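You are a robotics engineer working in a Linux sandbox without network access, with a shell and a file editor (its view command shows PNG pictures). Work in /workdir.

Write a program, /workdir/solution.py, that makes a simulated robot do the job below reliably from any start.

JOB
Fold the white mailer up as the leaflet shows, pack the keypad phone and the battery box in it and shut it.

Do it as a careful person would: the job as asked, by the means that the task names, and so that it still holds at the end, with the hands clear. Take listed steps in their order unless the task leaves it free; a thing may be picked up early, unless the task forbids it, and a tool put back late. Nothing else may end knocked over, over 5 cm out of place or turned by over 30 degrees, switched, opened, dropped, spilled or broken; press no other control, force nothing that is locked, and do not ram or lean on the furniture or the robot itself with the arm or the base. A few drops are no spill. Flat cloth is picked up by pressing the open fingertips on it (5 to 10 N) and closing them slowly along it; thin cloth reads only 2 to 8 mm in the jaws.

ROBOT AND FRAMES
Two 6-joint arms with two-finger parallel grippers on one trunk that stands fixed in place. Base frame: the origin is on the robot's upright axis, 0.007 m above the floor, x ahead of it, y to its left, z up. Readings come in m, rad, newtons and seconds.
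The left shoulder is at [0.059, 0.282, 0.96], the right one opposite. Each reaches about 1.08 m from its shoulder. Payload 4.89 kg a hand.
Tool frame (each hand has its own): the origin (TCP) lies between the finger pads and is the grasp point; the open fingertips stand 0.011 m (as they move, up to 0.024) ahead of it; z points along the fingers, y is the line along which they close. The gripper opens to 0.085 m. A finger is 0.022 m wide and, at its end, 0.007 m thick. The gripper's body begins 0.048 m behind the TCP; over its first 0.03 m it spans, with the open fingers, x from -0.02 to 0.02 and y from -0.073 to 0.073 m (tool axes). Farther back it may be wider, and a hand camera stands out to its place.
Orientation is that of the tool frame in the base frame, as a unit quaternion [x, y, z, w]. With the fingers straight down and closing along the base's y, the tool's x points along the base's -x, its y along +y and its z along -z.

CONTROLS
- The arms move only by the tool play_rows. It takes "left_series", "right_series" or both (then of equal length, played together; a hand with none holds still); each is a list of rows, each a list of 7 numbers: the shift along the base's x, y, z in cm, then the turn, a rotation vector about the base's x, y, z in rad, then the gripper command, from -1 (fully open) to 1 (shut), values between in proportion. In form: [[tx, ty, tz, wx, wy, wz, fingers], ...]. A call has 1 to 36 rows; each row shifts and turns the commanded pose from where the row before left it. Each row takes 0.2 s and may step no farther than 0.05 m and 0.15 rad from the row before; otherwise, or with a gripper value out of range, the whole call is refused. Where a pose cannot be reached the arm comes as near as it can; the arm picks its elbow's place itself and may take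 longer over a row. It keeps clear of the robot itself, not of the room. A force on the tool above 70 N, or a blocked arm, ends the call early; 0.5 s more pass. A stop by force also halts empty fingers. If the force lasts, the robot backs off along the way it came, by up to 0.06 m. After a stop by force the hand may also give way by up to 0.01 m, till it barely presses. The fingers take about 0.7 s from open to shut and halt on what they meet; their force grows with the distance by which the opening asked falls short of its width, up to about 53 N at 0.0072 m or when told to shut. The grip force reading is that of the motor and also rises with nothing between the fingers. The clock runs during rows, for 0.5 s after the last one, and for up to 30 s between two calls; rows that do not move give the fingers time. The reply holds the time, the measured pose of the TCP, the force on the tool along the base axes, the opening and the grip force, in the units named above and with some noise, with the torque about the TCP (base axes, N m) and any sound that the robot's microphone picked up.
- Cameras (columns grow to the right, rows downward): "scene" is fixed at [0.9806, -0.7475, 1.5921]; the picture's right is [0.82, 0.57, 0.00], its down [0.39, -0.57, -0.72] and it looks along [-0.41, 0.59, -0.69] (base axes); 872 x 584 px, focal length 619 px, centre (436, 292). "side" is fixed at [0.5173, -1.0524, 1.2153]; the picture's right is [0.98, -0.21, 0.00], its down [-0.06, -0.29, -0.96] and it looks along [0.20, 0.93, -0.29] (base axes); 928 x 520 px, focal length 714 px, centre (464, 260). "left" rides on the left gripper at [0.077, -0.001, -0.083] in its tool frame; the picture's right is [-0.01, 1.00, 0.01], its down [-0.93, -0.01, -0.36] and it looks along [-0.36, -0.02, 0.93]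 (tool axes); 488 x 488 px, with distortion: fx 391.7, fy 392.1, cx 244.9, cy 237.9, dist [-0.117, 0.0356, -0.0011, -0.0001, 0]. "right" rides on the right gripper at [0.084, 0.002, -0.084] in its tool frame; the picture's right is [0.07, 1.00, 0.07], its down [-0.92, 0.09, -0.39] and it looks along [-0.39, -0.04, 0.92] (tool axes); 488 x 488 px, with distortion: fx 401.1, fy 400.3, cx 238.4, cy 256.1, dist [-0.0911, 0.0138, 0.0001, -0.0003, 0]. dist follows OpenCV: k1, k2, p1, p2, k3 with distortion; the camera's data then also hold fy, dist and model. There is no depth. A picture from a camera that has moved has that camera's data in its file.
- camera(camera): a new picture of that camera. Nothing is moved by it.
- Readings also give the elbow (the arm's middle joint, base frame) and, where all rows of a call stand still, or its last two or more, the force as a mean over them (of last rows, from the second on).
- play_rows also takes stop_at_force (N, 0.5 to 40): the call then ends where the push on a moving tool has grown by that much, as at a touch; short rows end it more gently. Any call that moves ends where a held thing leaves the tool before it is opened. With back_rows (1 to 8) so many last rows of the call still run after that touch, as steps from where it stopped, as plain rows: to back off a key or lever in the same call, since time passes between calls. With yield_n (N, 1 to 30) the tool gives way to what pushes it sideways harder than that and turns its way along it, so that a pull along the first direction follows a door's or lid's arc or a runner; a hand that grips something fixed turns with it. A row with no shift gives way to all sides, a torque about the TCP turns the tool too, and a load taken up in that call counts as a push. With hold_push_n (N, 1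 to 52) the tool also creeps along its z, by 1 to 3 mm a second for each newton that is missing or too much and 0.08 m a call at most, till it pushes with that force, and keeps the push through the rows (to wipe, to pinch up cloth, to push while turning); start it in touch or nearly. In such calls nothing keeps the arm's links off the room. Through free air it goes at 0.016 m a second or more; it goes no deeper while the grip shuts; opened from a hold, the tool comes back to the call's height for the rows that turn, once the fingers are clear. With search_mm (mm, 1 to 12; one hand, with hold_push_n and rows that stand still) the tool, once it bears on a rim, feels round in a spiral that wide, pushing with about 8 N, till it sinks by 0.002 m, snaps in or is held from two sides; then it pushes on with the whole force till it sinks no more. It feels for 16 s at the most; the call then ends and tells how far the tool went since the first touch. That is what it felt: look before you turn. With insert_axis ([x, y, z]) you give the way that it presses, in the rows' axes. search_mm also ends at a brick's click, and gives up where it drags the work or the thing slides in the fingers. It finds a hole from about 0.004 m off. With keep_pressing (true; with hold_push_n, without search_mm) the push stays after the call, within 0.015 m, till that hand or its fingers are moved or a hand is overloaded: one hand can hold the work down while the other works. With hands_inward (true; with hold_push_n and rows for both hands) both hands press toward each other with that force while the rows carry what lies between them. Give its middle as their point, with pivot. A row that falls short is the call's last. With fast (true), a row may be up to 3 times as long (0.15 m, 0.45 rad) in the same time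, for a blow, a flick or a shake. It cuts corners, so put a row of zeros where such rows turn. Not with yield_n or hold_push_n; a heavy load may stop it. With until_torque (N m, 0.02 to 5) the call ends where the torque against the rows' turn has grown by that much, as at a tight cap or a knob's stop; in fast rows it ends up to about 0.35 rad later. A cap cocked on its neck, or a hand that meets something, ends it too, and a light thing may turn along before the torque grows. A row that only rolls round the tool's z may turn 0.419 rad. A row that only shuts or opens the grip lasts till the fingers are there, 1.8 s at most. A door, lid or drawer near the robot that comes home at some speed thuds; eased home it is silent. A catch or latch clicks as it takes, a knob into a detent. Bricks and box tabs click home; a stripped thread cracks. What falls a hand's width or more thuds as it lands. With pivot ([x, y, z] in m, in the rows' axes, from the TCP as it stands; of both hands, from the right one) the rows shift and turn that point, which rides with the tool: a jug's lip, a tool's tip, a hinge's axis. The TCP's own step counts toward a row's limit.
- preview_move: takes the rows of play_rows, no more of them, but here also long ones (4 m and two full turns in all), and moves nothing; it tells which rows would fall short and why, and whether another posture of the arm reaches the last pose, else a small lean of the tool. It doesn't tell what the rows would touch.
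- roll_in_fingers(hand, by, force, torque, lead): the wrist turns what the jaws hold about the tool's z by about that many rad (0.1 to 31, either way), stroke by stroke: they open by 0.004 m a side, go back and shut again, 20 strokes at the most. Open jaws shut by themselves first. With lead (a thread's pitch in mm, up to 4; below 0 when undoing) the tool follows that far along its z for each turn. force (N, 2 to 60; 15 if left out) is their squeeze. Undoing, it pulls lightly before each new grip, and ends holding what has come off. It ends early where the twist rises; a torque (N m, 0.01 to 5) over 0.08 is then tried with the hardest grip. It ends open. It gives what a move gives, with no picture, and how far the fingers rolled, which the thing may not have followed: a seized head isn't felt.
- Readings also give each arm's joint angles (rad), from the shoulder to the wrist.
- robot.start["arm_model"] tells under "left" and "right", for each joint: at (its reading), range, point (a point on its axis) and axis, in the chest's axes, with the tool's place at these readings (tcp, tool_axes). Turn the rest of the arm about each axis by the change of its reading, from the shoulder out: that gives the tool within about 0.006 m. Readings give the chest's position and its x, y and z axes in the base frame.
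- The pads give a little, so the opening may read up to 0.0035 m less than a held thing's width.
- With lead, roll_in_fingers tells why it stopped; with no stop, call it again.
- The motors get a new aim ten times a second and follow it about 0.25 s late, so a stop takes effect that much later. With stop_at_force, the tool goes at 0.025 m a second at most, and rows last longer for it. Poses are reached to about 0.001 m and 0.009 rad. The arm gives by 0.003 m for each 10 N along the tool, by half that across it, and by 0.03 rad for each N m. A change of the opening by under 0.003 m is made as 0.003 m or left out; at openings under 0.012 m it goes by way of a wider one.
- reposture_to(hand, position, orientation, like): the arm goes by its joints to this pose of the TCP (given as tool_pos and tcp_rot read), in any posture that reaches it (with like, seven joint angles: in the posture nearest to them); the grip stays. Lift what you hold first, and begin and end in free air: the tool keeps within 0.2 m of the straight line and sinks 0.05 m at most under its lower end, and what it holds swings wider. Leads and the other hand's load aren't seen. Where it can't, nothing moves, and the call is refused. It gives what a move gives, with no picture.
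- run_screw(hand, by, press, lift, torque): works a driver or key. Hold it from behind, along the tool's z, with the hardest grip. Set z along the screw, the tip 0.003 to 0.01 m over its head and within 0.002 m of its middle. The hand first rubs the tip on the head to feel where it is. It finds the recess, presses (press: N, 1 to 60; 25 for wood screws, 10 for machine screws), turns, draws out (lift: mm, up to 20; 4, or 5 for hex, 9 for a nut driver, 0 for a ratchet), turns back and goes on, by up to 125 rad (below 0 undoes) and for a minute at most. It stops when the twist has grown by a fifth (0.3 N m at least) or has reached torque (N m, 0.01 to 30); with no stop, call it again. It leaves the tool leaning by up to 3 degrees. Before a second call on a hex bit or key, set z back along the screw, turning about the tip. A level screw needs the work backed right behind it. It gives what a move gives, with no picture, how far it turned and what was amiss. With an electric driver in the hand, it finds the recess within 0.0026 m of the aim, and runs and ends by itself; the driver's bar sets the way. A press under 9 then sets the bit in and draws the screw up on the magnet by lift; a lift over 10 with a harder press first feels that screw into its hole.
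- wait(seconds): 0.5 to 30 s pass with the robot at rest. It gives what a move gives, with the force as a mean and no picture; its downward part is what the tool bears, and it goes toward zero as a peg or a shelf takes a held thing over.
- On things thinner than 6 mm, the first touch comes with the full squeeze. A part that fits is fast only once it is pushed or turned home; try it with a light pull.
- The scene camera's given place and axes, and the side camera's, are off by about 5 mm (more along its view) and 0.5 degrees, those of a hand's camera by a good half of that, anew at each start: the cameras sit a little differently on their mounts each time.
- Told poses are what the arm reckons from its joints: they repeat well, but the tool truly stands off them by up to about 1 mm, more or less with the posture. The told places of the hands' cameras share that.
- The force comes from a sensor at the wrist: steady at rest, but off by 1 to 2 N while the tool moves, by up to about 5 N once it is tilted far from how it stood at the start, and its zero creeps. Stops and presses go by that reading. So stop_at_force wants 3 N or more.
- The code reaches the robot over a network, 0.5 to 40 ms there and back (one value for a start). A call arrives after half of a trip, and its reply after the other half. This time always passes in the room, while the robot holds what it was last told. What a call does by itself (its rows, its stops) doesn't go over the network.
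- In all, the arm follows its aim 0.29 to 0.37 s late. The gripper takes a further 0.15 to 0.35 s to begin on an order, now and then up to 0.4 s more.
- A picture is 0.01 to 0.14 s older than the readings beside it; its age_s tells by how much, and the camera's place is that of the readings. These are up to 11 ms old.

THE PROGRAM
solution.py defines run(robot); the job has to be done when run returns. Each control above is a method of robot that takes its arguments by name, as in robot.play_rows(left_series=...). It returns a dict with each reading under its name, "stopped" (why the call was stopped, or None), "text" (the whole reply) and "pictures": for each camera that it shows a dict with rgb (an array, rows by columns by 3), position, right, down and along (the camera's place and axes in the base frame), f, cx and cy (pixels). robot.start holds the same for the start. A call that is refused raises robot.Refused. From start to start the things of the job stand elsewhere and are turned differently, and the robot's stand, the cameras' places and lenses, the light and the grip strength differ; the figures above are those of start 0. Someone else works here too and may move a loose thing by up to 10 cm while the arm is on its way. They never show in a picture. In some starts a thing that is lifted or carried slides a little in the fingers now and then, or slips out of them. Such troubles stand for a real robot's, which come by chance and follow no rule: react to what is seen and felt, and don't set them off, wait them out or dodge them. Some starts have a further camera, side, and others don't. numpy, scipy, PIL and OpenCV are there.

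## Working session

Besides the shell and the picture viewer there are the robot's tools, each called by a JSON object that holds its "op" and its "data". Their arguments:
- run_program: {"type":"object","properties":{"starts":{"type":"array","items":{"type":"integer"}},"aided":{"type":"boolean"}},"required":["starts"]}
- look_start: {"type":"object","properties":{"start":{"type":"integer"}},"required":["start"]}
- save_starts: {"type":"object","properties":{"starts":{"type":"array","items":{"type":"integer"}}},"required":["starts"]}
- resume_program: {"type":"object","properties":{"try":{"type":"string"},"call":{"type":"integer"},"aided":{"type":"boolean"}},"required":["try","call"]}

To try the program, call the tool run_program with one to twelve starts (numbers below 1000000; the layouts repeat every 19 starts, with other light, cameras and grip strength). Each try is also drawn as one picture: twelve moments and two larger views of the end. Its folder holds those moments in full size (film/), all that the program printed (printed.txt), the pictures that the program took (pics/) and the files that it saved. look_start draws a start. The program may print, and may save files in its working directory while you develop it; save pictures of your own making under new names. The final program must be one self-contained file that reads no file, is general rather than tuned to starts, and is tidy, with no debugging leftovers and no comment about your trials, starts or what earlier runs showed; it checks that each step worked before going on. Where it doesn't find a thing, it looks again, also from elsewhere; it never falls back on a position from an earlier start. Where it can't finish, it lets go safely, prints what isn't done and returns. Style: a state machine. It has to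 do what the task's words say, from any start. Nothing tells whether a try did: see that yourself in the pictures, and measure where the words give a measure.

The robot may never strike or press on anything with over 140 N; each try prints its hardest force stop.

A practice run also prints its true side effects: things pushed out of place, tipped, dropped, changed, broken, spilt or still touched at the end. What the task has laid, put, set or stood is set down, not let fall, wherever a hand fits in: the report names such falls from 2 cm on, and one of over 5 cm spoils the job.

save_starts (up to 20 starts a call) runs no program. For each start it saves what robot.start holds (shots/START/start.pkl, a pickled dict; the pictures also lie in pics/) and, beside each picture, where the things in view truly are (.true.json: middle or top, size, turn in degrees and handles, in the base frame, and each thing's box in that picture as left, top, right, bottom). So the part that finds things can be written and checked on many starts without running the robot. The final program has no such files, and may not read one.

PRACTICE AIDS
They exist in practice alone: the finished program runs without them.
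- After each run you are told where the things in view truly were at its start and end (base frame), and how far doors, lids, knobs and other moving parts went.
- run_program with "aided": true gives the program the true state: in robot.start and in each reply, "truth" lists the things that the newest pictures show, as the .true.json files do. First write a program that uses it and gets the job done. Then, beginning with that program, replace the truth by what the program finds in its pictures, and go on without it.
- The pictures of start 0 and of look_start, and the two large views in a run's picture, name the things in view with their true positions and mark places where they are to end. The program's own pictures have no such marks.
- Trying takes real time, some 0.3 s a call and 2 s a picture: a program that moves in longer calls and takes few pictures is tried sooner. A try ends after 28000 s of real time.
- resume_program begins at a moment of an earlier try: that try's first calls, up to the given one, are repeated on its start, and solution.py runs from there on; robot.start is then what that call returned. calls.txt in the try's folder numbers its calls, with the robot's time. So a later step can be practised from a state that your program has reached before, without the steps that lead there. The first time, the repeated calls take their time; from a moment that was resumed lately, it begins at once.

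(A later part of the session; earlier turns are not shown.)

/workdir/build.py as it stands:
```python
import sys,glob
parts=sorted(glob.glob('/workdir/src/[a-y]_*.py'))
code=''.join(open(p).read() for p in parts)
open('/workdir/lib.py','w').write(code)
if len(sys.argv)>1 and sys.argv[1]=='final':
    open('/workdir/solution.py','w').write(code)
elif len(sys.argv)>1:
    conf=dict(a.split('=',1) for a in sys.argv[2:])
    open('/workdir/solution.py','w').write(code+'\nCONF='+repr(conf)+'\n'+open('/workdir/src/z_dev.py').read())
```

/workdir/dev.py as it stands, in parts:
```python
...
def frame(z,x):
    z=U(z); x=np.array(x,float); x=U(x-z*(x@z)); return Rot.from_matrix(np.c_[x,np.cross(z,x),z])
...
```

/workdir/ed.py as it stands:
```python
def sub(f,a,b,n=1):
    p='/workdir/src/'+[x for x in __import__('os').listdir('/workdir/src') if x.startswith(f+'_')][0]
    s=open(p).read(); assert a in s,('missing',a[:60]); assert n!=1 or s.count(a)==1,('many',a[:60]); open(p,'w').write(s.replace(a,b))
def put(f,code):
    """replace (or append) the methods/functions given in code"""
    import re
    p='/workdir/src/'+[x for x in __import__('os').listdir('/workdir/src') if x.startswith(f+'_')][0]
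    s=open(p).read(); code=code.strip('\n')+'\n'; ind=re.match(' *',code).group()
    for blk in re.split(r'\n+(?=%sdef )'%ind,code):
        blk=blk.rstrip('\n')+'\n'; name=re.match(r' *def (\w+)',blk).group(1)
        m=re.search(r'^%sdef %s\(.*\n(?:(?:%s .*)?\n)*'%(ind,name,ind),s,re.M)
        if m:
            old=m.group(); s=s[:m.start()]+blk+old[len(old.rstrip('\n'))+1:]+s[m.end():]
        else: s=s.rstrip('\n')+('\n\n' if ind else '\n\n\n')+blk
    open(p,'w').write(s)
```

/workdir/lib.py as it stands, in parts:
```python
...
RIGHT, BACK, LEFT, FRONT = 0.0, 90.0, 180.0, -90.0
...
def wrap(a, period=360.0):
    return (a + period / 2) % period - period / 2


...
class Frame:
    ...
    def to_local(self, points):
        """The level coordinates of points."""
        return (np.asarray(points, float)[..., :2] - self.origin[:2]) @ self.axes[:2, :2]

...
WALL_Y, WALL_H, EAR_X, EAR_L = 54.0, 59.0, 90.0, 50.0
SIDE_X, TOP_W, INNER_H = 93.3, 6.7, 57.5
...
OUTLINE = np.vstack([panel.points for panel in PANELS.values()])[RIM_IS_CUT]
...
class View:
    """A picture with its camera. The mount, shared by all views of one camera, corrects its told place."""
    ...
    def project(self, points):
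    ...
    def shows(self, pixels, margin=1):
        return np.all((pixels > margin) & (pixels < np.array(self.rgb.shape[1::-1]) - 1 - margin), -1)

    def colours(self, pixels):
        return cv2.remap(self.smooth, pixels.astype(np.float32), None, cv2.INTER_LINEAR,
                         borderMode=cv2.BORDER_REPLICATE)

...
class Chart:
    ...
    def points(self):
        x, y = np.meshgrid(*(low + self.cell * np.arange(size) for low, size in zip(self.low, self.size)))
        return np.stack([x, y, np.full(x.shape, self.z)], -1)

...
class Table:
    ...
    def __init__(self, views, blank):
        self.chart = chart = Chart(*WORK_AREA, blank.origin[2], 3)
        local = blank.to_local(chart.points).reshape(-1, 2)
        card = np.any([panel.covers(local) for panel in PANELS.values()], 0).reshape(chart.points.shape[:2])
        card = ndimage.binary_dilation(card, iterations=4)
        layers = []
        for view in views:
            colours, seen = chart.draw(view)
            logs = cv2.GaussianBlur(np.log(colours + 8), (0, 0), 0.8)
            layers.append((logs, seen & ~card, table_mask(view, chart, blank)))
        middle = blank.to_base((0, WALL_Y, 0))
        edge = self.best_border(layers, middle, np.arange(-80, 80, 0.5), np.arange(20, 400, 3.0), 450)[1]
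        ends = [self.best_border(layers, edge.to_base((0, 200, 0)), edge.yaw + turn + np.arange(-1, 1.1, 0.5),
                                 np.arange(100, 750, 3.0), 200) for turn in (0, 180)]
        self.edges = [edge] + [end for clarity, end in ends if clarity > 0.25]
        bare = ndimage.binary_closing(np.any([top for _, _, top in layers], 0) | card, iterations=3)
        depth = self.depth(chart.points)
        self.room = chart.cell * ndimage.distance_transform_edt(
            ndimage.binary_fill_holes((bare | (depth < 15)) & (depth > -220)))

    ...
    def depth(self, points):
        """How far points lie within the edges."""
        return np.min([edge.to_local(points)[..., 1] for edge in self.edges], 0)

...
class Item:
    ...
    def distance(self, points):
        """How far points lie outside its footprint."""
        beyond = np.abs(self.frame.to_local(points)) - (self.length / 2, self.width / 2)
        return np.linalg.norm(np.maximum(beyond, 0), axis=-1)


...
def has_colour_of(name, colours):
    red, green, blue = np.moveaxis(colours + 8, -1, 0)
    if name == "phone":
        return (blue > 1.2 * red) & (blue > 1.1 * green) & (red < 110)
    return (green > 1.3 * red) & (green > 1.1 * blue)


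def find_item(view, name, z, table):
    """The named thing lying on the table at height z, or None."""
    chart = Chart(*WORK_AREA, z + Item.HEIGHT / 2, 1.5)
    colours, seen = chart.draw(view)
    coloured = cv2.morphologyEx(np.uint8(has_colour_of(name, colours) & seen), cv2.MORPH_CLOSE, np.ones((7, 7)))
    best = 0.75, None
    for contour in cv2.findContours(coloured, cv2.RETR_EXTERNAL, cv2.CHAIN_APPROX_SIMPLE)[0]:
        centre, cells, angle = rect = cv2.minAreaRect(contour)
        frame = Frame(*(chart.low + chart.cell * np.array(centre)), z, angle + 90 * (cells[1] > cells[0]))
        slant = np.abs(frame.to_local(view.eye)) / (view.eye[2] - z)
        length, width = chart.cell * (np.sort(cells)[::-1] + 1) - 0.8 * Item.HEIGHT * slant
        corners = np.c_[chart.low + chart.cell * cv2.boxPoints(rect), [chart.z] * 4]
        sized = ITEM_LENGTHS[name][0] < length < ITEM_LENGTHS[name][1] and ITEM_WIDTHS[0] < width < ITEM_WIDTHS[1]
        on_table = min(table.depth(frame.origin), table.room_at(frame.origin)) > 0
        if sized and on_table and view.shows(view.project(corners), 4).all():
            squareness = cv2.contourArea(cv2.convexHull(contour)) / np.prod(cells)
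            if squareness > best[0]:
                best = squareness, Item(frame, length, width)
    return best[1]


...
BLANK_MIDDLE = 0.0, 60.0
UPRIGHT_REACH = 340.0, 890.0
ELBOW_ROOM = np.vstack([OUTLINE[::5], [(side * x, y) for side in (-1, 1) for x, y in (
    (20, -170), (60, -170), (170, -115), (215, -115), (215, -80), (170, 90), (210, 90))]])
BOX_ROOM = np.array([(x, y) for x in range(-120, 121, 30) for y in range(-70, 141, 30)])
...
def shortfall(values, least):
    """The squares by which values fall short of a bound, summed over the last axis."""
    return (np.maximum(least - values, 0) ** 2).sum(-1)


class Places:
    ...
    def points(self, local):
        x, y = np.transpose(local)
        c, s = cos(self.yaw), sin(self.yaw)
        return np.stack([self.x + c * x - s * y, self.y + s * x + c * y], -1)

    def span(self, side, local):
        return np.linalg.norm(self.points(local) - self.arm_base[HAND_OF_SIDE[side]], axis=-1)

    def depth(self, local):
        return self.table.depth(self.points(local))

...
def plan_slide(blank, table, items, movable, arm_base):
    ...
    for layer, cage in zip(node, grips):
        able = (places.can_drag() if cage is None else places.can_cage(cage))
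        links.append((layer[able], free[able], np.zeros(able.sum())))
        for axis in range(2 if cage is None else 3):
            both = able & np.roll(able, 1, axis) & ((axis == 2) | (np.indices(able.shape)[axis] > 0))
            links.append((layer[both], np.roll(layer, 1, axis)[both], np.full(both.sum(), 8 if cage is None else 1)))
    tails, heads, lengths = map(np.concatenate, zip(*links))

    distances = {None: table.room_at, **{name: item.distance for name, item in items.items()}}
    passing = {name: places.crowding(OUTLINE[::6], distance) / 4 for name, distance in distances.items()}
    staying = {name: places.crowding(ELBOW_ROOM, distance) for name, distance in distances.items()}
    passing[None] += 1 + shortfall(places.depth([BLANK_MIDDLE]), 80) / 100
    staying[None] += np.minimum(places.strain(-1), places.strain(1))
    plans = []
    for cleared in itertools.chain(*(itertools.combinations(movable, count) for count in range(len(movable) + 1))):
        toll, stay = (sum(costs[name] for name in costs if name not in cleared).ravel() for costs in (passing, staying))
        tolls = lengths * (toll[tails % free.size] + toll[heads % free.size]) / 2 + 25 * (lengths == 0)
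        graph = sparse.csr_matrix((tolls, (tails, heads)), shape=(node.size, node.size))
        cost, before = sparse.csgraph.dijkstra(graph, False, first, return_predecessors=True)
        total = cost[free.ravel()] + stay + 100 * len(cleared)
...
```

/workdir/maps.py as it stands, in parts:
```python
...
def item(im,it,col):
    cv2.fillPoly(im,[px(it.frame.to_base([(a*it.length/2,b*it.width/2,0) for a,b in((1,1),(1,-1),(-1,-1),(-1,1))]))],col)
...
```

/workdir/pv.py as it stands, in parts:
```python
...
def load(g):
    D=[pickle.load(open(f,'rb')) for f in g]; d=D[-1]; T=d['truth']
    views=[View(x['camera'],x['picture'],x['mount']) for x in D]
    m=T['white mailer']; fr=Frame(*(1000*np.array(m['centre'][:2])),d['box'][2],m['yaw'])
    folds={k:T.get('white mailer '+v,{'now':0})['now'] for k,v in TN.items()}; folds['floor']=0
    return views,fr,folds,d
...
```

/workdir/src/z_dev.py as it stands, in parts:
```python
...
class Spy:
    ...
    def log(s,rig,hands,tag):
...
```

```bash
cd /workdir && cat > /tmp/e.py <<'E'
from ed import *
sub('d','''    coloured = cv2.morphologyEx(np.uint8(has_colour_of(name, colours) & seen), cv2.MORPH_CLOSE, np.ones((7, 7)))
''','''    coloured = has_colour_of(name, colours) & seen
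    if name == "phone":
        dark = colours[..., 0] < 0.4 * np.percentile(view.rgb[..., 0], 75)
        coloured = ndimage.binary_dilation(ndimage.binary_opening(coloured), iterations=8, mask=coloured | dark & seen)
    coloured = cv2.morphologyEx(np.uint8(coloured), cv2.MORPH_CLOSE, np.ones((7, 7)))
''')
put('e','''
    def crowding(self, local, distance, gap=25):
        """How much too near the points come to a thing, given the function for the distance from it."""
        return shortfall(distance(self.points(local)).min(-1, keepdims=True) * 25 / gap, 25)

    def strain(self, lead):
        """How awkward the folding is, with the hand on the lead side raising the lid."""
        askew = np.abs(wrap(self.yaw[..., 0] - FRONT))
        pressed = [(x, y) for x in (-SIDE_X, SIDE_X) for y in (-WALL_Y, WALL_Y)] + [(lead * 26, -125), (-lead * 175, 10)]
        strain = (askew / 4) ** 2 + 2 * np.maximum(askew - 12, 0) ** 2 + shortfall(self.depth(pressed), 42) / 3
        strain += shortfall(-self.span(lead, [(lead * 233, 236)]), -850) / 20
        strain += self.crowding([(lead * x, 250) for x in (150, 200, 250, 300)], self.table.room_at) / 4
        for side in (-1, 1):
            far_wrists, near_wrists = [(side * 75, 177)], [(side * 205, -254), (side * 80, -300)]
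            strain += shortfall(-self.span(side, far_wrists), -825) / 20 + shortfall(self.span(side, near_wrists), 335) / 12
            strain += shortfall(self.points([(side * 60, -320)])[..., 0], TRUNK_FRONT + 45)
        return strain
''')
sub('e','UPRIGHT_REACH = 340.0, 890.0\n','UPRIGHT_REACH = 340.0, 890.0\nTRUNK_FRONT = 160.0\n')
sub('e','''    distances = {None: table.room_at, **{name: item.distance for name, item in items.items()}}
    passing = {name: places.crowding(OUTLINE[::6], distance) / 4 for name, distance in distances.items()}
    staying = {name: places.crowding(ELBOW_ROOM, distance) for name, distance in distances.items()}
''','''    things = {None: (table.room_at, 16), **{name: (item.distance, 25) for name, item in items.items()}}
    passing = {name: places.crowding(OUTLINE[::5], *thing) / 4 for name, thing in things.items()}
    staying = {name: places.crowding(ELBOW_ROOM, *thing) for name, thing in things.items()}
''')
sub('d','depth > -220','depth > -280')
E
python3 /tmp/e.py; python3 build.py; python3 t_plan.py 046_start3 046_start5 046_start16 046_start4 6 13 1 14; cat > t_items.py <<'E'
from lib import *
import pickle,json,glob
L=pickle.load(open('lay.pkl','rb')); bad=[];E=[]
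def test(tag,v,tb,z,T):
    for n,k in(('phone','keypad phone'),('battery box','battery box')):
        it=find_item(v,n,z,tb); t=T.get(k)
        if t and it:
            e=np.r_[np.linalg.norm(it.frame.to_local(1000*np.array(t['centre']))),it.length-1000*t['size'][1],it.width-1000*t['size'][0],wrap(it.frame.yaw-t['yaw'],90)]
            if n=='phone': E.append(e)
            if e[0]>15: bad.append((tag,n,'far',int(e[0])))
        elif t and v.shows(v.project(1000*np.array(t['centre'])),40): bad.append((tag,n[0]))
for i in range(39):
    s=pickle.load(open(f'shots/{i}/start.pkl','rb'))
    for c in s['pictures']:
        j=json.load(open(f'shots/{i}/pics/000_{c}.true.json')); T={t['name']:t for t in (j if isinstance(j,list) else j['things'])}
        test(f'{i}{c[:2]}',View(c,s['pictures'][c],np.zeros(6)),L[i%19]['table'],1000*T['white mailer']['centre'][2] if 'white mailer' in T else L[i%19]['box'].origin[2],T)
print(bad); print(len(E),np.percentile(E,[0,10,50,90,100],axis=0).T.round())
E
python3 t_items.py
```

```text
3 ('battery box',) ['c25', 'c26', 'd4'] [553. -74.] -59 strain [1177, 3300] far [693, 778] depth 190 1.5s
5 ('phone',) ['d4', 'c21', 'c26', 'd4'] [ 615. -137.] -78 strain [76, 2691] far [839, 784] depth 118 1.6s
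16 () ['c9'] [630. 199.] -102 strain [1636, 298] far [781, 887] depth 35 1.3s
4 () ['c6', 'c8'] [638. 158.] -108 strain [1619, 129] far [807, 854] depth 44 1.3s
6 () ['c5'] [544.  12.] -102 strain [30, 30] far [769, 717] depth 53 1.3s
13 ('phone',) ['c21'] [557. -28.] -105 strain [195, 39] far [807, 703] depth 119 1.3s
1 () ['d4', 'c21'] [637. -89.] -83 strain [195, 38] far [851, 810] depth 76 1.5s
14 ('phone',) ['c32'] [535.   4.] -101 strain [57, 48] far [763, 708] depth 116 1.4s
[('0si', 'phone', 'far', 15), ('1le', 'p'), ('1si', 'phone', 'far', 20), ('2si', 'battery box', 'far', 24), ('3sc', 'b'), ('3si', 'b'), ('4sc', 'battery box', 'far', 29), ('4si', 'battery box', 'far', 16), ('5sc', 'phone', 'far', 24), ('5ri', 'b'), ('5si', 'phone', 'far', 26), ('6sc', 'p'), ('6si', 'battery box', 'far', 19), ('7sc', 'phone', 'far', 17), ('7si', 'phone', 'far', 33), ('7si', 'battery box', 'far', 19), ('10si', 'b'), ('11si', 'p'), ('11si', 'battery box', 'far', 16), ('15le', 'b'), ('15si', 'b'), ('17si', 'p'), ('18si', 'battery box', 'far', 18), ('19si', 'phone', 'far', 32), ('20si', 'phone', 'far', 23), ('21si', 'b'), ('22sc', 'b'), ('22si', 'b'), ('23le', 'b'), ('23si', 'battery box', 'far', 20), ('24sc', 'phone', 'far', 16), ('24si', 'phone', 'far', 15), ('24si', 'battery box', 'far', 15), ('25sc', 'battery box', 'far', 21), ('26le', 'b'), ('26si', 'phone', 'far', 19), ('27le', 'p'), ('28sc', 'phone', 'far', 16), ('29sc', 'phone', 'far', 16), ('29sc', 'battery box', 'far', 21), ('29le', 'b'), ('32sc', 'phone', 'far', 26), ('32ri', 'b'), ('33si', 'p'), ('33si', 'battery box', 'far', 16), ('34si', 'b'), ('35le', 'p'), ('36sc', 'phone', 'far', 21), ('36si', 'phone', 'far', 34), ('36si', 'battery box', 'far', 16), ('37sc', 'phone', 'far', 23), ('37si', 'phone', 'far', 47)]
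94 [[  1.   3.   7.  21.  47.]
 [-19.  -8.  -3.   1.   5.]
 [-11.  -6.  -2.   3.  11.]
 [-16.  -1.   0.   1.  12.]]
```

```bash
cd /workdir && cat > /tmp/e.py <<'E'
from ed import *
sub('e','(askew / 4) ** 2 + 2 * np.maximum(askew - 12, 0) ** 2','(askew / 4) ** 2 + (askew / 9) ** 6')
sub('e','TRUNK_FRONT + 45','TRUNK_FRONT + 30')
E
python3 /tmp/e.py; python3 build.py dev trust=1; python3 t_plan.py 046_start3 046_start16
```

```text
3 ('battery box',) ['c25', 'c19', 'd7'] [513. -74.] -74 strain [928, 4052] far [708, 720] depth 136 1.4s
16 () ['c9'] [630. 219.] -110 strain [1341, 290] far [785, 875] depth 55 1.3s
```

{"op": "run_program", "data": {"starts": [0,3,4,5,14], "aided": true}}

```text
start 0: the program ran to its end; ended at 150 s after 87 calls; force stops 0; side effects: none; picture: runs/047_start0/film.png
truly, at the start (base frame, m): white mailer middle [0.677, 0.086, 0.734], turned -141.0 degrees; keypad phone middle [0.943, -0.157, 0.741], turned -34.0 degrees; white mailer inside top [0.68, 0.083, 0.736], turned -141.0 degrees; battery box middle [0.655, 0.3, 0.742], turned 172.0 degrees; white mailer left front ear middle [0.714, 0.222, 0.734], turned to -0.0 degrees (shut 90.0, open 0.0); white mailer front wall middle [0.625, 0.151, 0.734], turned to 0.0 degrees (shut 90.0, open 0.0); white mailer left outer wall middle [0.773, 0.164, 0.734], turned to -0.0 degrees (shut 90.0, open 0.0); white mailer left wall top middle [0.798, 0.185, 0.734], turned to 0.0 degrees (shut 90.0, open 0.0); white mailer left inner wall middle [0.823, 0.205, 0.734], turned to 0.0 degrees (shut 90.0, open 0.0); white mailer right front ear middle [0.537, 0.078, 0.734], turned to -0.0 degrees (shut 90.0, open 0.0); white mailer left back ear middle [0.817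, 0.094, 0.734], turned to 0.0 degrees (shut 90.0, open 0.0); white mailer right outer wall middle [0.582, 0.009, 0.734], turned to -0.0 degrees (shut 90.0, open 0.0); white mailer back wall middle [0.73, 0.021, 0.734], turned to -0.0 degrees (shut 90.0, open 0.0); light switch rocker middle [0.899, 0.57, 1.185], turned to 7.0 degrees (shut -7.0, open 7.0); white mailer right wall top middle [0.557, -0.012, 0.734], turned to -0.0 degrees (shut 90.0, open 0.0); white mailer right inner wall middle [0.531, -0.032, 0.734], turned to -0.0 degrees (shut 90.0, open 0.0)
truly, at the end (base frame, m): white mailer middle [0.617, 0.084, 0.734], turned -95.0 degrees; keypad phone middle [0.943, -0.157, 0.741], turned -34.0 degrees; white mailer inside top [0.621, 0.084, 0.736], turned -95.0 degrees; battery box middle [0.657, 0.42, 0.742], turned 172.0 degrees; white mailer left front ear middle [0.55, 0.205, 0.748], turned to 0.1 degrees (shut 90.0, open 0.0); white mailer right front ear middle [0.528, -0.021, 0.748], turned to 0.0 degrees (shut 90.0, open 0.0); white mailer right inner wall middle [0.599, -0.103, 0.734], turned to 0.0 degrees (shut 90.0, open 0.0); white mailer left inner wall middle [0.635, 0.272, 0.734], turned to 0.0 degrees (shut 90.0, open 0.0); white mailer right wall top middle [0.602, -0.071, 0.734], turned to 0.0 degrees (shut 90.0, open 0.0); white mailer left wall top middle [0.632, 0.24, 0.734], turned to 0.0 degrees (shut 90.0, open 0.0); white mailer right outer wall middle [0.605, -0.038, 0.734], turned to 0.0 degrees (shut 90.0, open 0.0); white mailer left outer wall middle [0.629, 0.207, 0.734], turned to 0.0 degrees (shut 90.0, open 0.0); white mailer right back ear middle [0.688, -0.037, 0.734], turned to 0.2 degrees (shut 90.0, open 0.0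); white mailer left back ear middle [0.709, 0.19, 0.734], turned to 0.0 degrees (shut 90.0, open 0.0); white mailer front wall middle [0.538, 0.092, 0.749], turned to 30.5 degrees (shut 90.0, open 0.0); white mailer back wall middle [0.7, 0.076, 0.734], turned to 0.0 degrees (shut 90.0, open 0.0)
truly, parts that move: white mailer left front ear turns from 90 (shut) to 0 (open) degrees: -0 at the start, -0 to 0.4 on the way, 0.1 at the end; white mailer front wall turns from 90 (shut) to 0 (open) degrees: 0 at the start, 0 to 65.4 on the way, 30.5 at the end; white mailer left outer wall turns from 90 (shut) to 0 (open) degrees: -0 at the start, -0 to -0 on the way, 0 at the end; white mailer left wall top turns from 90 (shut) to 0 (open) degrees: 0 at the start, 0 to 0 on the way, 0 at the end; white mailer left inner wall turns from 90 (shut) to 0 (open) degrees: 0 at the start, 0 to 0 on the way, 0 at the end; white mailer right front ear turns from 90 (shut) to 0 (open) degrees: -0 at the start, -0 to -0 on the way, 0 at the end; white mailer left back ear turns from 90 (shut) to 0 (open) degrees: 0 at the start, 0 to 0 on the way, 0 at the end; white mailer right outer wall turns from 90 (shut) to 0 (open) degrees: -0 at the start, -0 to -0 on the way, 0 at the end

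start 3: the program ran to its end; ended at 340 s after 206 calls; force stops 3, the hardest at 131 N; side effects: none; picture: runs/047_start3/film.png
truly, at the start (base frame, m): white mailer middle [0.553, -0.416, 0.745], turned 114.0 degrees; keypad phone middle [0.547, -0.746, 0.752], turned -49.0 degrees; white mailer inside top [0.55, -0.418, 0.747], turned 114.0 degrees; battery box middle [0.386, -0.04, 0.753], turned -178.0 degrees; white mailer right inner wall middle [0.478, -0.244, 0.745], turned to 0.0 degrees (shut 90.0, open 0.0); white mailer right front ear middle [0.583, -0.279, 0.745], turned to -0.0 degrees (shut 90.0, open 0.0); white mailer right wall top middle [0.491, -0.273, 0.745], turned to 0.0 degrees (shut 90.0, open 0.0); light switch rocker middle [0.945, -0.063, 1.196], turned to 7.0 degrees (shut -7.0, open 7.0); white mailer right outer wall middle [0.504, -0.303, 0.745], turned to -0.0 degrees (shut 90.0, open 0.0)
truly, at the end (base frame, m): white mailer middle [0.514, -0.083, 0.745], turned -72.0 degrees; keypad phone middle [0.547, -0.746, 0.752], turned -49.0 degrees; white mailer inside top [0.517, -0.081, 0.747], turned -72.0 degrees; battery box middle [0.83, 0.022, 0.753], turned 112.0 degrees; white mailer left inner wall middle [0.456, 0.096, 0.745], turned to 0.0 degrees (shut 90.0, open 0.0); white mailer right inner wall middle [0.571, -0.262, 0.745], turned to 0.0 degrees (shut 90.0, open 0.0); white mailer right front ear middle [0.47, -0.216, 0.745], turned to 0.5 degrees (shut 90.0, open 0.0); white mailer left front ear middle [0.401, 0.0, 0.745], turned to 0.8 degrees (shut 90.0, open 0.0); white mailer left wall top middle [0.466, 0.066, 0.745], turned to 0.0 degrees (shut 90.0, open 0.0); white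 mailer right wall top middle [0.561, -0.231, 0.745], turned to -0.0 degrees (shut 90.0, open 0.0); white mailer right outer wall middle [0.551, -0.2, 0.745], turned to 0.0 degrees (shut 90.0, open 0.0); white mailer left outer wall middle [0.476, 0.034, 0.745], turned to 0.0 degrees (shut 90.0, open 0.0); white mailer left back ear middle [0.557, 0.051, 0.745], turned to 0.3 degrees (shut 90.0, open 0.0); white mailer right back ear middle [0.627, -0.166, 0.745], turned to 0.1 degrees (shut 90.0, open 0.0); white mailer front wall middle [0.434, -0.108, 0.745], turned to 0.0 degrees (shut 90.0, open 0.0); white mailer back wall middle [0.593, -0.057, 0.745], turned to -0.0 degrees (shut 90.0, open 0.0)
truly, parts that move: white mailer right inner wall turns from 90 (shut) to 0 (open) degrees: 0 at the start, 0 to 0.1 on the way, 0 at the end; white mailer right front ear turns from 90 (shut) to 0 (open) degrees: -0 at the start, -0 to 0.5 on the way, 0.5 at the end; white mailer right wall top turns from 90 (shut) to 0 (open) degrees: 0 at the start, 0 to 0.1 on the way, -0 at the end; light switch rocker turns from -7 (shut) to 7 (open) degrees: 7 at the start, 7 to 7 on the way, 7 at the end; white mailer right outer wall turns from 90 (shut) to 0 (open) degrees: -0 at the start, -0 to 0.1 on the way, 0 at the end; white mailer right lid wing turns from 90 (shut) to 0 (open) degrees: 0 at the start, 0 to 0.2 on the way, 0.2 at the end; white mailer lid turns from 90 (shut) to 0 (open) degrees: -0 at the start, -0 to 0.1 on the way, 0 at the end; white mailer tuck flap turns from 90 (shut) to 0 (open) degrees: -0 at the start, -0 to -0 on the way, 0 at the end

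start 4: the program ran to its end; ended at 224 s after 130 calls; force stops 2, the hardest at 70 N; side effects: none; picture: runs/047_start4/film.png
truly, at the start (base frame, m): white mailer middle [0.637, 0.159, 0.737], turned -18.0 degrees; keypad phone middle [0.981, 0.038, 0.744], turned -55.0 degrees; white mailer inside top [0.639, 0.163, 0.739], turned -18.0 degrees; battery box middle [0.431, 0.506, 0.744], turned 133.0 degrees; light switch rocker middle [0.703, 0.748, 1.188], turned to 7.0 degrees (shut -7.0, open 7.0); white mailer front wall middle [0.612, 0.08, 0.737], turned to 0.0 degrees (shut 90.0, open 0.0); white mailer left front ear middle [0.504, 0.115, 0.737], turned to -0.0 degrees (shut 90.0, open 0.0); white mailer right front ear middle [0.721, 0.046, 0.737], turned to -0.0 degrees (shut 90.0, open 0.0); white mailer left lid wing middle [0.589, 0.349, 0.737], turned to 0.0 degrees (shut 90.0, open 0.0); white mailer tuck flap middle [0.711, 0.391, 0.737], turned to -0.0 degrees (shut 90.0, open 0.0); white mailer left outer wall middle [0.52, 0.196, 0.737], turned to -0.0 degrees (shut 90.0, open 0.0); white mailer lid middle [0.688, 0.317, 0.737], turned to -0.0 degrees (shut 90.0, open 0.0); white mailer right outer wall middle [0.755, 0.122, 0.737], turned to -0.0 degrees (shut 90.0, open 0.0); white mailer left wall top middle [0.489, 0.206, 0.737], turned to 0.0 degrees (shut 90.0, open 0.0); white mailer left back ear middle [0.554, 0.272, 0.737], turned to 0.0 degrees (shut 90.0, open 0.0); leaflet middle [0.915, 0.456, 0.868], turned -33.0 degrees
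truly, at the end (base frame, m): white mailer middle [0.639, 0.156, 0.737], turned -101.0 degrees; keypad phone middle [0.981, 0.038, 0.744], turned -55.0 degrees; white mailer inside top [0.642, 0.155, 0.739], turned -101.0 degrees; battery box middle [0.431, 0.506, 0.744], turned 133.0 degrees; white mailer left front ear middle [0.581, 0.283, 0.744], turned to 1.0 degrees (shut 90.0, open 0.0); white mailer right front ear middle [0.537, 0.06, 0.744], turned to 0.4 degrees (shut 90.0, open 0.0); white mailer left inner wall middle [0.675, 0.34, 0.737], turned to 0.0 degrees (shut 90.0, open 0.0); white mailer right inner wall middle [0.602, -0.029, 0.737], turned to 0.1 degrees (shut 90.0, open 0.0); white mailer left wall top middle [0.669, 0.309, 0.737], turned to 0.1 degrees (shut 90.0, open 0.0); white mailer right wall top middle [0.608, 0.003, 0.737], turned to 0.1 degrees (shut 90.0, open 0.0); white mailer left outer wall middle [0.662, 0.276, 0.737], turned to 0.0 degrees (shut 90.0, open 0.0); white mailer right outer wall middle [0.615, 0.035, 0.737], turned to 0.0 degrees (shut 90.0, open 0.0); white mailer left back ear middle [0.741, 0.251, 0.737], turned to 0.1 degrees (shut 90.0, open 0.0); white mailer right back ear middle [0.697, 0.028, 0.737], turned to 0.0 degrees (shut 90.0, open 0.0); white mailer front wall middle [0.558, 0.172, 0.744], turned to 13.5 degrees (shut 90.0, open 0.0); white mailer back wall middle [0.721, 0.139, 0.737], turned to -0.0 degrees (shut 90.0, open 0.0)
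truly, parts that move: light switch rocker turns from -7 (shut) to 7 (open) degrees: 7 at the start, 7 to 7 on the way, 7 at the end; white mailer front wall turns from 90 (shut) to 0 (open) degrees: 0 at the start, 0 to 13.5 on the way, 13.5 at the end; white mailer left front ear turns from 90 (shut) to 0 (open) degrees: -0 at the start, -0 to 1 on the way, 1 at the end; white mailer right front ear turns from 90 (shut) to 0 (open) degrees: -0 at the start, -0 to 0.6 on the way, 0.4 at the end; white mailer left lid wing turns from 90 (shut) to 0 (open) degrees: 0 at the start, 0 to 0 on the way, 0 at the end; white mailer tuck flap turns from 90 (shut) to 0 (open) degrees: -0 at the start, -0 to -0 on the way, -0 at the end; white mailer left outer wall turns from 90 (shut) to 0 (open) degrees: -0 at the start, -0 to -0 on the way, 0 at the end; white mailer lid turns from 90 (shut) to 0 (open) degrees: -0 at the start, -0 to 0.1 on the way, 0.1 at the end

start 5: the program ran to its end; ended at 441 s after 265 calls; force stops 4, the hardest at 72 N; side effects: none; picture: runs/047_start5/film.png
truly, at the start (base frame, m): white mailer middle [0.593, -0.541, 0.732], turned 132.0 degrees; keypad phone middle [0.706, -0.107, 0.739], turned 97.0 degrees; white mailer inside top [0.59, -0.544, 0.733], turned 132.0 degrees; battery box middle [0.815, -0.754, 0.74], turned 47.0 degrees; white mailer back wall middle [0.531, -0.597, 0.732], turned to -0.0 degrees (shut 90.0, open 0.0); white mailer lid middle [0.471, -0.652, 0.732], turned to -0.0 degrees (shut 90.0, open 0.0); white mailer right back ear middle [0.456, -0.512, 0.732], turned to 0.0 degrees (shut 90.0, open 0.0); white mailer right lid wing middle [0.401, -0.576, 0.732], turned to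 0.0 degrees (shut 90.0, open 0.0); white mailer left back ear middle [0.609, -0.68, 0.732], turned to 0.0 degrees (shut 90.0, open 0.0); white mailer left lid wing middle [0.54, -0.729, 0.732], turned to 0.0 degrees (shut 90.0, open 0.0); white mailer right outer wall middle [0.51, -0.45, 0.732], turned to -0.0 degrees (shut 90.0, open 0.0); white mailer tuck flap middle [0.413, -0.705, 0.732], turned to -0.0 degrees (shut 90.0, open 0.0); white mailer left outer wall middle [0.676, -0.632, 0.732], turned to -0.0 degrees (shut 90.0, open 0.0); white mailer right wall top middle [0.488, -0.426, 0.732], turned to 0.0 degrees (shut 90.0, open 0.0); white mailer front wall middle [0.654, -0.485, 0.732], turned to 0.0 degrees (shut 90.0, open 0.0); white mailer left wall top middle [0.698, -0.656, 0.732], turned to 0.0 degrees (shut 90.0, open 0.0)
truly, at the end (base frame, m): white mailer middle [0.603, -0.162, 0.732], turned -77.0 degrees; keypad phone middle [0.84, -0.55, 0.739], turned 27.0 degrees; white mailer inside top [0.607, -0.161, 0.733], turned -77.0 degrees; battery box middle [0.815, -0.754, 0.74], turned 47.0 degrees; white mailer right front ear middle [0.553, -0.291, 0.746], turned to 0.4 degrees (shut 90.0, open 0.0); white mailer left front ear middle [0.5, -0.069, 0.746], turned to 1.2 degrees (shut 90.0, open 0.0); white mailer left inner wall middle [0.559, 0.021, 0.732], turned to 0.0 degrees (shut 90.0, open 0.0); white mailer right inner wall middle [0.646, -0.345, 0.732], turned to 0.0 degrees (shut 90.0, open 0.0); white mailer right wall top middle [0.639, -0.314, 0.732], turned to 0.0 degrees (shut 90.0, open 0.0); white mailer left wall top middle [0.567, -0.01, 0.732], turned to -0.0 degrees (shut 90.0, open 0.0); white mailer right outer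 wall middle [0.631, -0.282, 0.732], turned to 0.0 degrees (shut 90.0, open 0.0); white mailer left outer wall middle [0.574, -0.042, 0.732], turned to 0.1 degrees (shut 90.0, open 0.0); white mailer right back ear middle [0.709, -0.254, 0.732], turned to 0.3 degrees (shut 90.0, open 0.0); white mailer left back ear middle [0.656, -0.033, 0.732], turned to 0.2 degrees (shut 90.0, open 0.0); white mailer front wall middle [0.525, -0.18, 0.746], turned to 29.7 degrees (shut 90.0, open 0.0); white mailer back wall middle [0.684, -0.143, 0.732], turned to -0.0 degrees (shut 90.0, open 0.0)
truly, parts that move: white mailer back wall turns from 90 (shut) to 0 (open) degrees: -0 at the start, -0.1 to -0 on the way, -0 at the end; white mailer lid turns from 90 (shut) to 0 (open) degrees: -0 at the start, -0 to -0 on the way, 0 at the end; white mailer right back ear turns from 90 (shut) to 0 (open) degrees: 0 at the start, 0 to 0.3 on the way, 0.3 at the end; white mailer right lid wing turns from 90 (shut) to 0 (open) degrees: 0 at the start, 0 to 0.6 on the way, 0.6 at the end; white mailer left back ear turns from 90 (shut) to 0 (open) degrees: 0 at the start, 0 to 0.2 on the way, 0.2 at the end; white mailer left lid wing turns from 90 (shut) to 0 (open) degrees: 0 at the start, 0 to 0.2 on the way, 0.2 at the end; white mailer right outer wall turns from 90 (shut) to 0 (open) degrees: -0 at the start, -0 to 0.4 on the way, 0 at the end; white mailer tuck flap turns from 90 (shut) to 0 (open) degrees: -0 at the start, -0 to -0 on the way, 0 at the end

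start 14: the program ran to its end; ended at 150 s after 88 calls; force stops 0; side effects: none; picture: runs/047_start14/film.png
truly, at the start (base frame, m): white mailer middle [0.656, -0.272, 0.734], turned -19.0 degrees; keypad phone middle [0.483, -0.034, 0.74], turned -167.0 degrees; white mailer inside top [0.658, -0.268, 0.736], turned -19.0 degrees; battery box middle [0.866, -0.502, 0.742], turned -142.0 degrees; white mailer left lid wing middle [0.612, -0.082, 0.734], turned to 0.0 degrees (shut 90.0, open 0.0); white mailer tuck flap middle [0.735, -0.041, 0.734], turned to -0.0 degrees (shut 90.0, open 0.0); white mailer left back ear middle [0.575, -0.158, 0.734], turned to 0.0 degrees (shut 90.0, open 0.0); white mailer left front ear middle [0.522, -0.313, 0.734], turned to -0.0 degrees (shut 90.0, open 0.0); white mailer lid middle [0.71, -0.115, 0.734], turned to -0.0 degrees (shut 90.0, open 0.0); white mailer front wall middle [0.629, -0.351, 0.734], turned to 0.0 degrees (shut 90.0, open 0.0); white mailer back wall middle [0.683, -0.193, 0.734], turned to -0.0 degrees (shut 90.0, open 0.0); white mailer left inner wall middle [0.478, -0.211, 0.734], turned to 0.0 degrees (shut 90.0, open 0.0); white mailer left wall top middle [0.509, -0.222, 0.734], turned to 0.0 degrees (shut 90.0, open 0.0); white mailer left outer wall middle [0.54, -0.232, 0.734], turned to -0.0 degrees (shut 90.0, open 0.0); white mailer right front ear middle [0.737, -0.387, 0.734], turned to -0.0 degrees (shut 90.0, open 0.0); white mailer right lid wing middle [0.808, -0.148, 0.734], turned to 0.0 degrees (shut 90.0, open 0.0)
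truly, at the end (base frame, m): white mailer middle [0.537, -0.014, 0.734], turned -102.0 degrees; keypad phone middle [0.936, -0.424, 0.74], turned -133.0 degrees; white mailer inside top [0.541, -0.014, 0.736], turned -102.0 degrees; battery box middle [0.866, -0.502, 0.742], turned -142.0 degrees; white mailer left front ear middle [0.484, 0.114, 0.748], turned to 0.1 degrees (shut 90.0, open 0.0); white mailer right front ear middle [0.437, -0.109, 0.748], turned to 0.2 degrees (shut 90.0, open 0.0); white mailer right inner wall middle [0.499, -0.198, 0.734], turned to 0.0 degrees (shut 90.0, open 0.0); white mailer left inner wall middle [0.576, 0.171, 0.734], turned to 0.0 degrees (shut 90.0, open 0.0); white mailer right wall top middle [0.505, -0.166, 0.734], turned to 0.0 degrees (shut 90.0, open 0.0); white mailer left wall top middle [0.569, 0.139, 0.734], turned to 0.0 degrees (shut 90.0, open 0.0); white mailer right outer wall middle [0.512, -0.134, 0.734], turned to 0.0 degrees (shut 90.0, open 0.0); white mailer left outer wall middle [0.562, 0.107, 0.734], turned to 0.0 degrees (shut 90.0, open 0.0); white mailer right back ear middle [0.594, -0.142, 0.734], turned to 0.0 degrees (shut 90.0, open 0.0); white mailer left back ear middle [0.641, 0.081, 0.734], turned to 0.2 degrees (shut 90.0, open 0.0); white mailer front wall middle [0.459, 0.003, 0.749], turned to 29.6 degrees (shut 90.0, open 0.0); white mailer back wall middle [0.619, -0.031, 0.734], turned to -0.0 degrees (shut 90.0, open 0.0)
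truly, parts that move: white mailer left lid wing turns from 90 (shut) to 0 (open) degrees: 0 at the start, 0 to 0.1 on the way, 0.1 at the end; white mailer tuck flap turns from 90 (shut) to 0 (open) degrees: -0 at the start, -0 to -0 on the way, 0 at the end; white mailer left back ear turns from 90 (shut) to 0 (open) degrees: 0 at the start, 0 to 0.2 on the way, 0.2 at the end; white mailer left front ear turns from 90 (shut) to 0 (open) degrees: -0 at the start, -0 to 0.1 on the way, 0.1 at the end; white mailer lid turns from 90 (shut) to 0 (open) degrees: -0 at the start, -0 to -0 on the way, 0 at the end; white mailer front wall turns from 90 (shut) to 0 (open) degrees: 0 at the start, 0 to 64 on the way, 29.6 at the end; white mailer back wall turns from 90 (shut) to 0 (open) degrees: -0 at the start, -0 to -0 on the way, -0 at the end; white mailer left inner wall turns from 90 (shut) to 0 (open) degrees: 0 at the start, 0 to 0 on the way, 0 at the end
```

```bash
cd /workdir && cat > sm <<'E'
#!/bin/bash
# summary of the last n runs (or named ones)
if [[ "$1" == *_* ]]; then L=$(for x in "$@"; do ls -d /workdir/runs/$x; done); else L=$(ls -d /workdir/runs/*|tail -${1:-1}); fi
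for d in $L; do echo; echo "#### $(basename $d)"; grep -v '^#\|^  items\|^== check\|^begin\|^== plan' $d/log.txt | cut -c1-200 | tr '\n' ' ' | sed 's/== /\n/g; s/> obs sup/|/g; s/  */ /g; s/ [0-9.]*s err//g'; done
E
chmod +x sm; ./sm 5
```

```text
#### 047_start0

survey 0 > plan [676. 84.5 734.5] -141 ('battery box',) ['c10'] [616. 84.] -96 
make_room 17 > plan [676. 84.5 734.5] -141 () ['c10'] [616. 84.] -96 
slide_blank 34 | 0.89 [1.6 0.4] 0.2 | 0.93 [ 1.5 -1.5] -0.5 > plan [615.3 82.6 734.5] -96 () [] [615. 83.] -96 
measure 49 
lift_front 68 | 0.95 [-0.9 -0.7] -0.4 obs2:1806 < lift_front:1527 < advance:1353 < run:1844 TypeError("can't multiply sequence by non-int of type 'numpy.bool'") real 173 17:27:19 
#### 047_start14

survey 0 > plan [ 657.2 -273.4 732.2] -19 ('phone',) ['c31'] [537. -13.] -101 
make_room 17 > plan [ 657.2 -273.4 732.2] -19 () ['c31'] [537. -13.] -101 
slide_blank 35 | 0.85 [1.6 0.7] 0.0 | 0.92 [0.4 0.5] 0.1 > plan [537.4 -14.5 732.2] -102 () [] [537. -15.] -102 
measure 50 
lift_front 69 | 0.94 [-0.7 -0.2] 0.3 obs2:1806 < lift_front:1527 < advance:1353 < run:1844 TypeError("can't multiply sequence by non-int of type 'numpy.bool'") real 174 17:27:30 
#### 047_start3

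survey 0 > plan [ 553. -413.7 742.6] 114 ('battery box',) ['c25', 'c19', 'd7'] [513. -74.] -74 
make_room 17 > plan [ 553. -413.7 742.6] 114 () ['c25', 'c19', 'd6'] [513. -94.] -74 
slide_blank 34 | 0.81 [ 2.1 -0.9] -0.5 | 0.83 [-0.7 -2.8] -0.1 > plan [ 512.7 -150.2 742.6] -179 () ['c19', 'd6'] [513. -90.] -74 
slide_blank 49 | 0.88 [-0.5 -3. ] -0.1 slide_blank: a hand did not get through: stopped in row 6 (right hand): the force on the tool passed its limit at 131 N (the readings are from after the stop); the commanded pose is now the measured o 
recover 59 
survey 62 > plan [ 512.4 -146.5 742.4] -161 () ['c23', 'd2'] [512. -87.] -71 
slide_blank 79 | 0.88 [-2. -2.1] -0.4 slide_blank: a hand did not get through: stopped in row 4 (right hand): the force on the tool passed its limit at 70 N (the readings are from after the stop); the commanded pose is now the measured on 
recover 89 
survey 92 > plan [ 512.2 -142.8 742.7] -156 () ['c18', 'd4'] [512. -83.] -74 
slide_blank 109 | 0.90 [-2.1 -2.8] 0.4 slide_blank: a hand did not get through: stopped in row 11 (right hand): the force on the tool passed its limit at 70 N (the readings are from after the stop); the commanded pose is now the measured o 
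recover 119 
survey 122 > plan [ 452.5 -139.7 743.5] -118 () ['c12', 'd4'] [512. -80.] -73 
slide_blank 139 | 0.89 [-2.9 -1.2] -0.1 | 0.83 [-2.9 0.9] -0.2 > plan [ 492. -116.9 743.5] -73 () ['d4'] [512. -77.] -73 
drag_blank 154 | 0.90 [-3.6 0.6] -0.1 > plan [513.5 -79.3 743.5] -72 () [] [513. -79.] -72 
measure 168 
lift_front 187 | 0.92 [-0.8 -0.1] -0.1 obs2:1806 < lift_front:1527 < advance:1353 < run:1844 TypeError("can't multiply sequence by non-int of type 'numpy.bool'") real 399 17:31:03 
#### 047_start4

survey 0 > plan [638.4 158.2 734.8] -18 () ['c6', 'c8'] [638. 158.] -108 
slide_blank 17 | 0.81 [ 1.7 -0.2] 0.2 slide_blank: a hand did not get through: stopped in row 6 (left hand): the force on the tool passed its limit at 70 N (the readings are from after the stop); the commanded pose is now the measured one 
recover 27 
survey 30 > plan [639. 156.9 735.6] -44 () ['c2', 'c8'] [639. 157.] -104 
slide_blank 47 | 0.93 [ 1.3 -0.2] -0.4 | 0.95 [0.8 0.4] -0.5 > plan [638.8 155.7 735.6] -51 () ['c8'] [639. 156.] -104 
slide_blank 62 | 0.87 [0.8 0.5] -0.5 slide_blank: a hand did not get through: stopped in row 8 (left hand): the force on the tool passed its limit at 70 N (the readings are from after the stop); the commanded pose is now the measured one 
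recover 72 
survey 75 > plan [639.7 154.9 735.2] -101 () [] [640. 155.] -101 
measure 92 
lift_front 111 | 0.97 [-0.3 0.4] -0.2 obs2:1806 < lift_front:1527 < advance:1353 < run:1844 TypeError("can't multiply sequence by non-int of type 'numpy.bool'") real 262 17:28:46 
#### 047_start5

survey 0 > plan [ 594.8 -536.7 727.6] 132 ('phone',) ['d4', 'c21', 'c26', 'd4'] [ 615. -137.] -78 
make_room 17 > plan [ 594.8 -536.7 727.6] 132 () ['d4', 'c21', 'c26', 'd4'] [ 615. -137.] -78 
drag_blank 35 | 0.95 [ 2.2 -4. ] -0.1 > plan [ 597.5 -480.6 727.6] 132 () ['d2', 'c20', 'c23', 'd4'] [ 598. -141.] -78 
drag_blank 49 | 0.95 [ 2.6 -3.9] -0.3 > plan [ 598.2 -464.5 727.6] 132 () ['c22', 'c24', 'd3'] [ 618. -144.] -71 
slide_blank 63 | 0.75 [ 2.4 -4.1] -0.3 | 0.79 [-1.3 -3.6] -0.2 > plan [ 578.4 -180.5 727.6] 177 () ['c25', 'd4'] [ 598. -141.] -78 
slide_blank 78 | 0.87 [-1.4 -3.9] -0.4 slide_blank: a hand did not get through: stopped in row 6 (right hand): the force on the tool passed its limit at 72 N (the readings are from after the stop); the commanded pose is now the measured on 
recover 88 
survey 91 > plan [ 578.9 -174.5 728.4] -163 () ['c22', 'd4'] [ 619. -135.] -73 
slide_blank 108 | 0.87 [-2.5 -4.8] 0.5 slide_blank: a hand did not get through: stopped in row 5 (right hand): the force on the tool passed its limit at 71 N (the readings are from after the stop); the commanded pose is now the measured on 
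recover 118 
survey 121 > plan [ 578.8 -168.7 728.3] -151 () ['c17', 'd7'] [ 619. -129.] -76 
slide_blank 138 | 0.88 [-4.1 -4.2] -0.5 slide_blank: a hand did not get through: stopped in row 4 (right hand): the force on the tool passed its limit at 70 N (the readings are from after the stop); the commanded pose is now the measured on 
recover 148 
survey 151 > plan [ 578.4 -162.9 728.2] -147 () ['c20', 'd3'] [ 618. -143.] -72 
slide_blank 168 | 0.87 [-4.3 -3.5] 0.3 slide_blank: a hand did not get through: stopped in row 6 (right hand): the force on the tool passed its limit at 70 N (the readings are from after the stop); the commanded pose is now the measured on 
recover 178 
survey 181 > plan [ 580.8 -178.1 728.8] -137 () ['c20', 'd3'] [ 601. -138.] -77 
slide_blank 198 | 0.87 [-4.5 -2.3] 0.2 | 0.75 [-4.9 2.8] 0.5 > plan [ 602.6 -172.6 728.8] -77 () ['d2'] [ 603. -153.] -77 
drag_blank 213 | 0.91 [-4.8 1.4] 0.4 > plan [ 603.3 -157. 728.8] -77 () [] [ 603. -157.] -77 
measure 227 
lift_front 246 | 0.90 [-0.4 0. ] 0.4 obs2:1806 < lift_front:1527 < advance:1353 < run:1844 TypeError("can't multiply sequence by non-int of type 'numpy.bool'") real 514 17:32:57 
```

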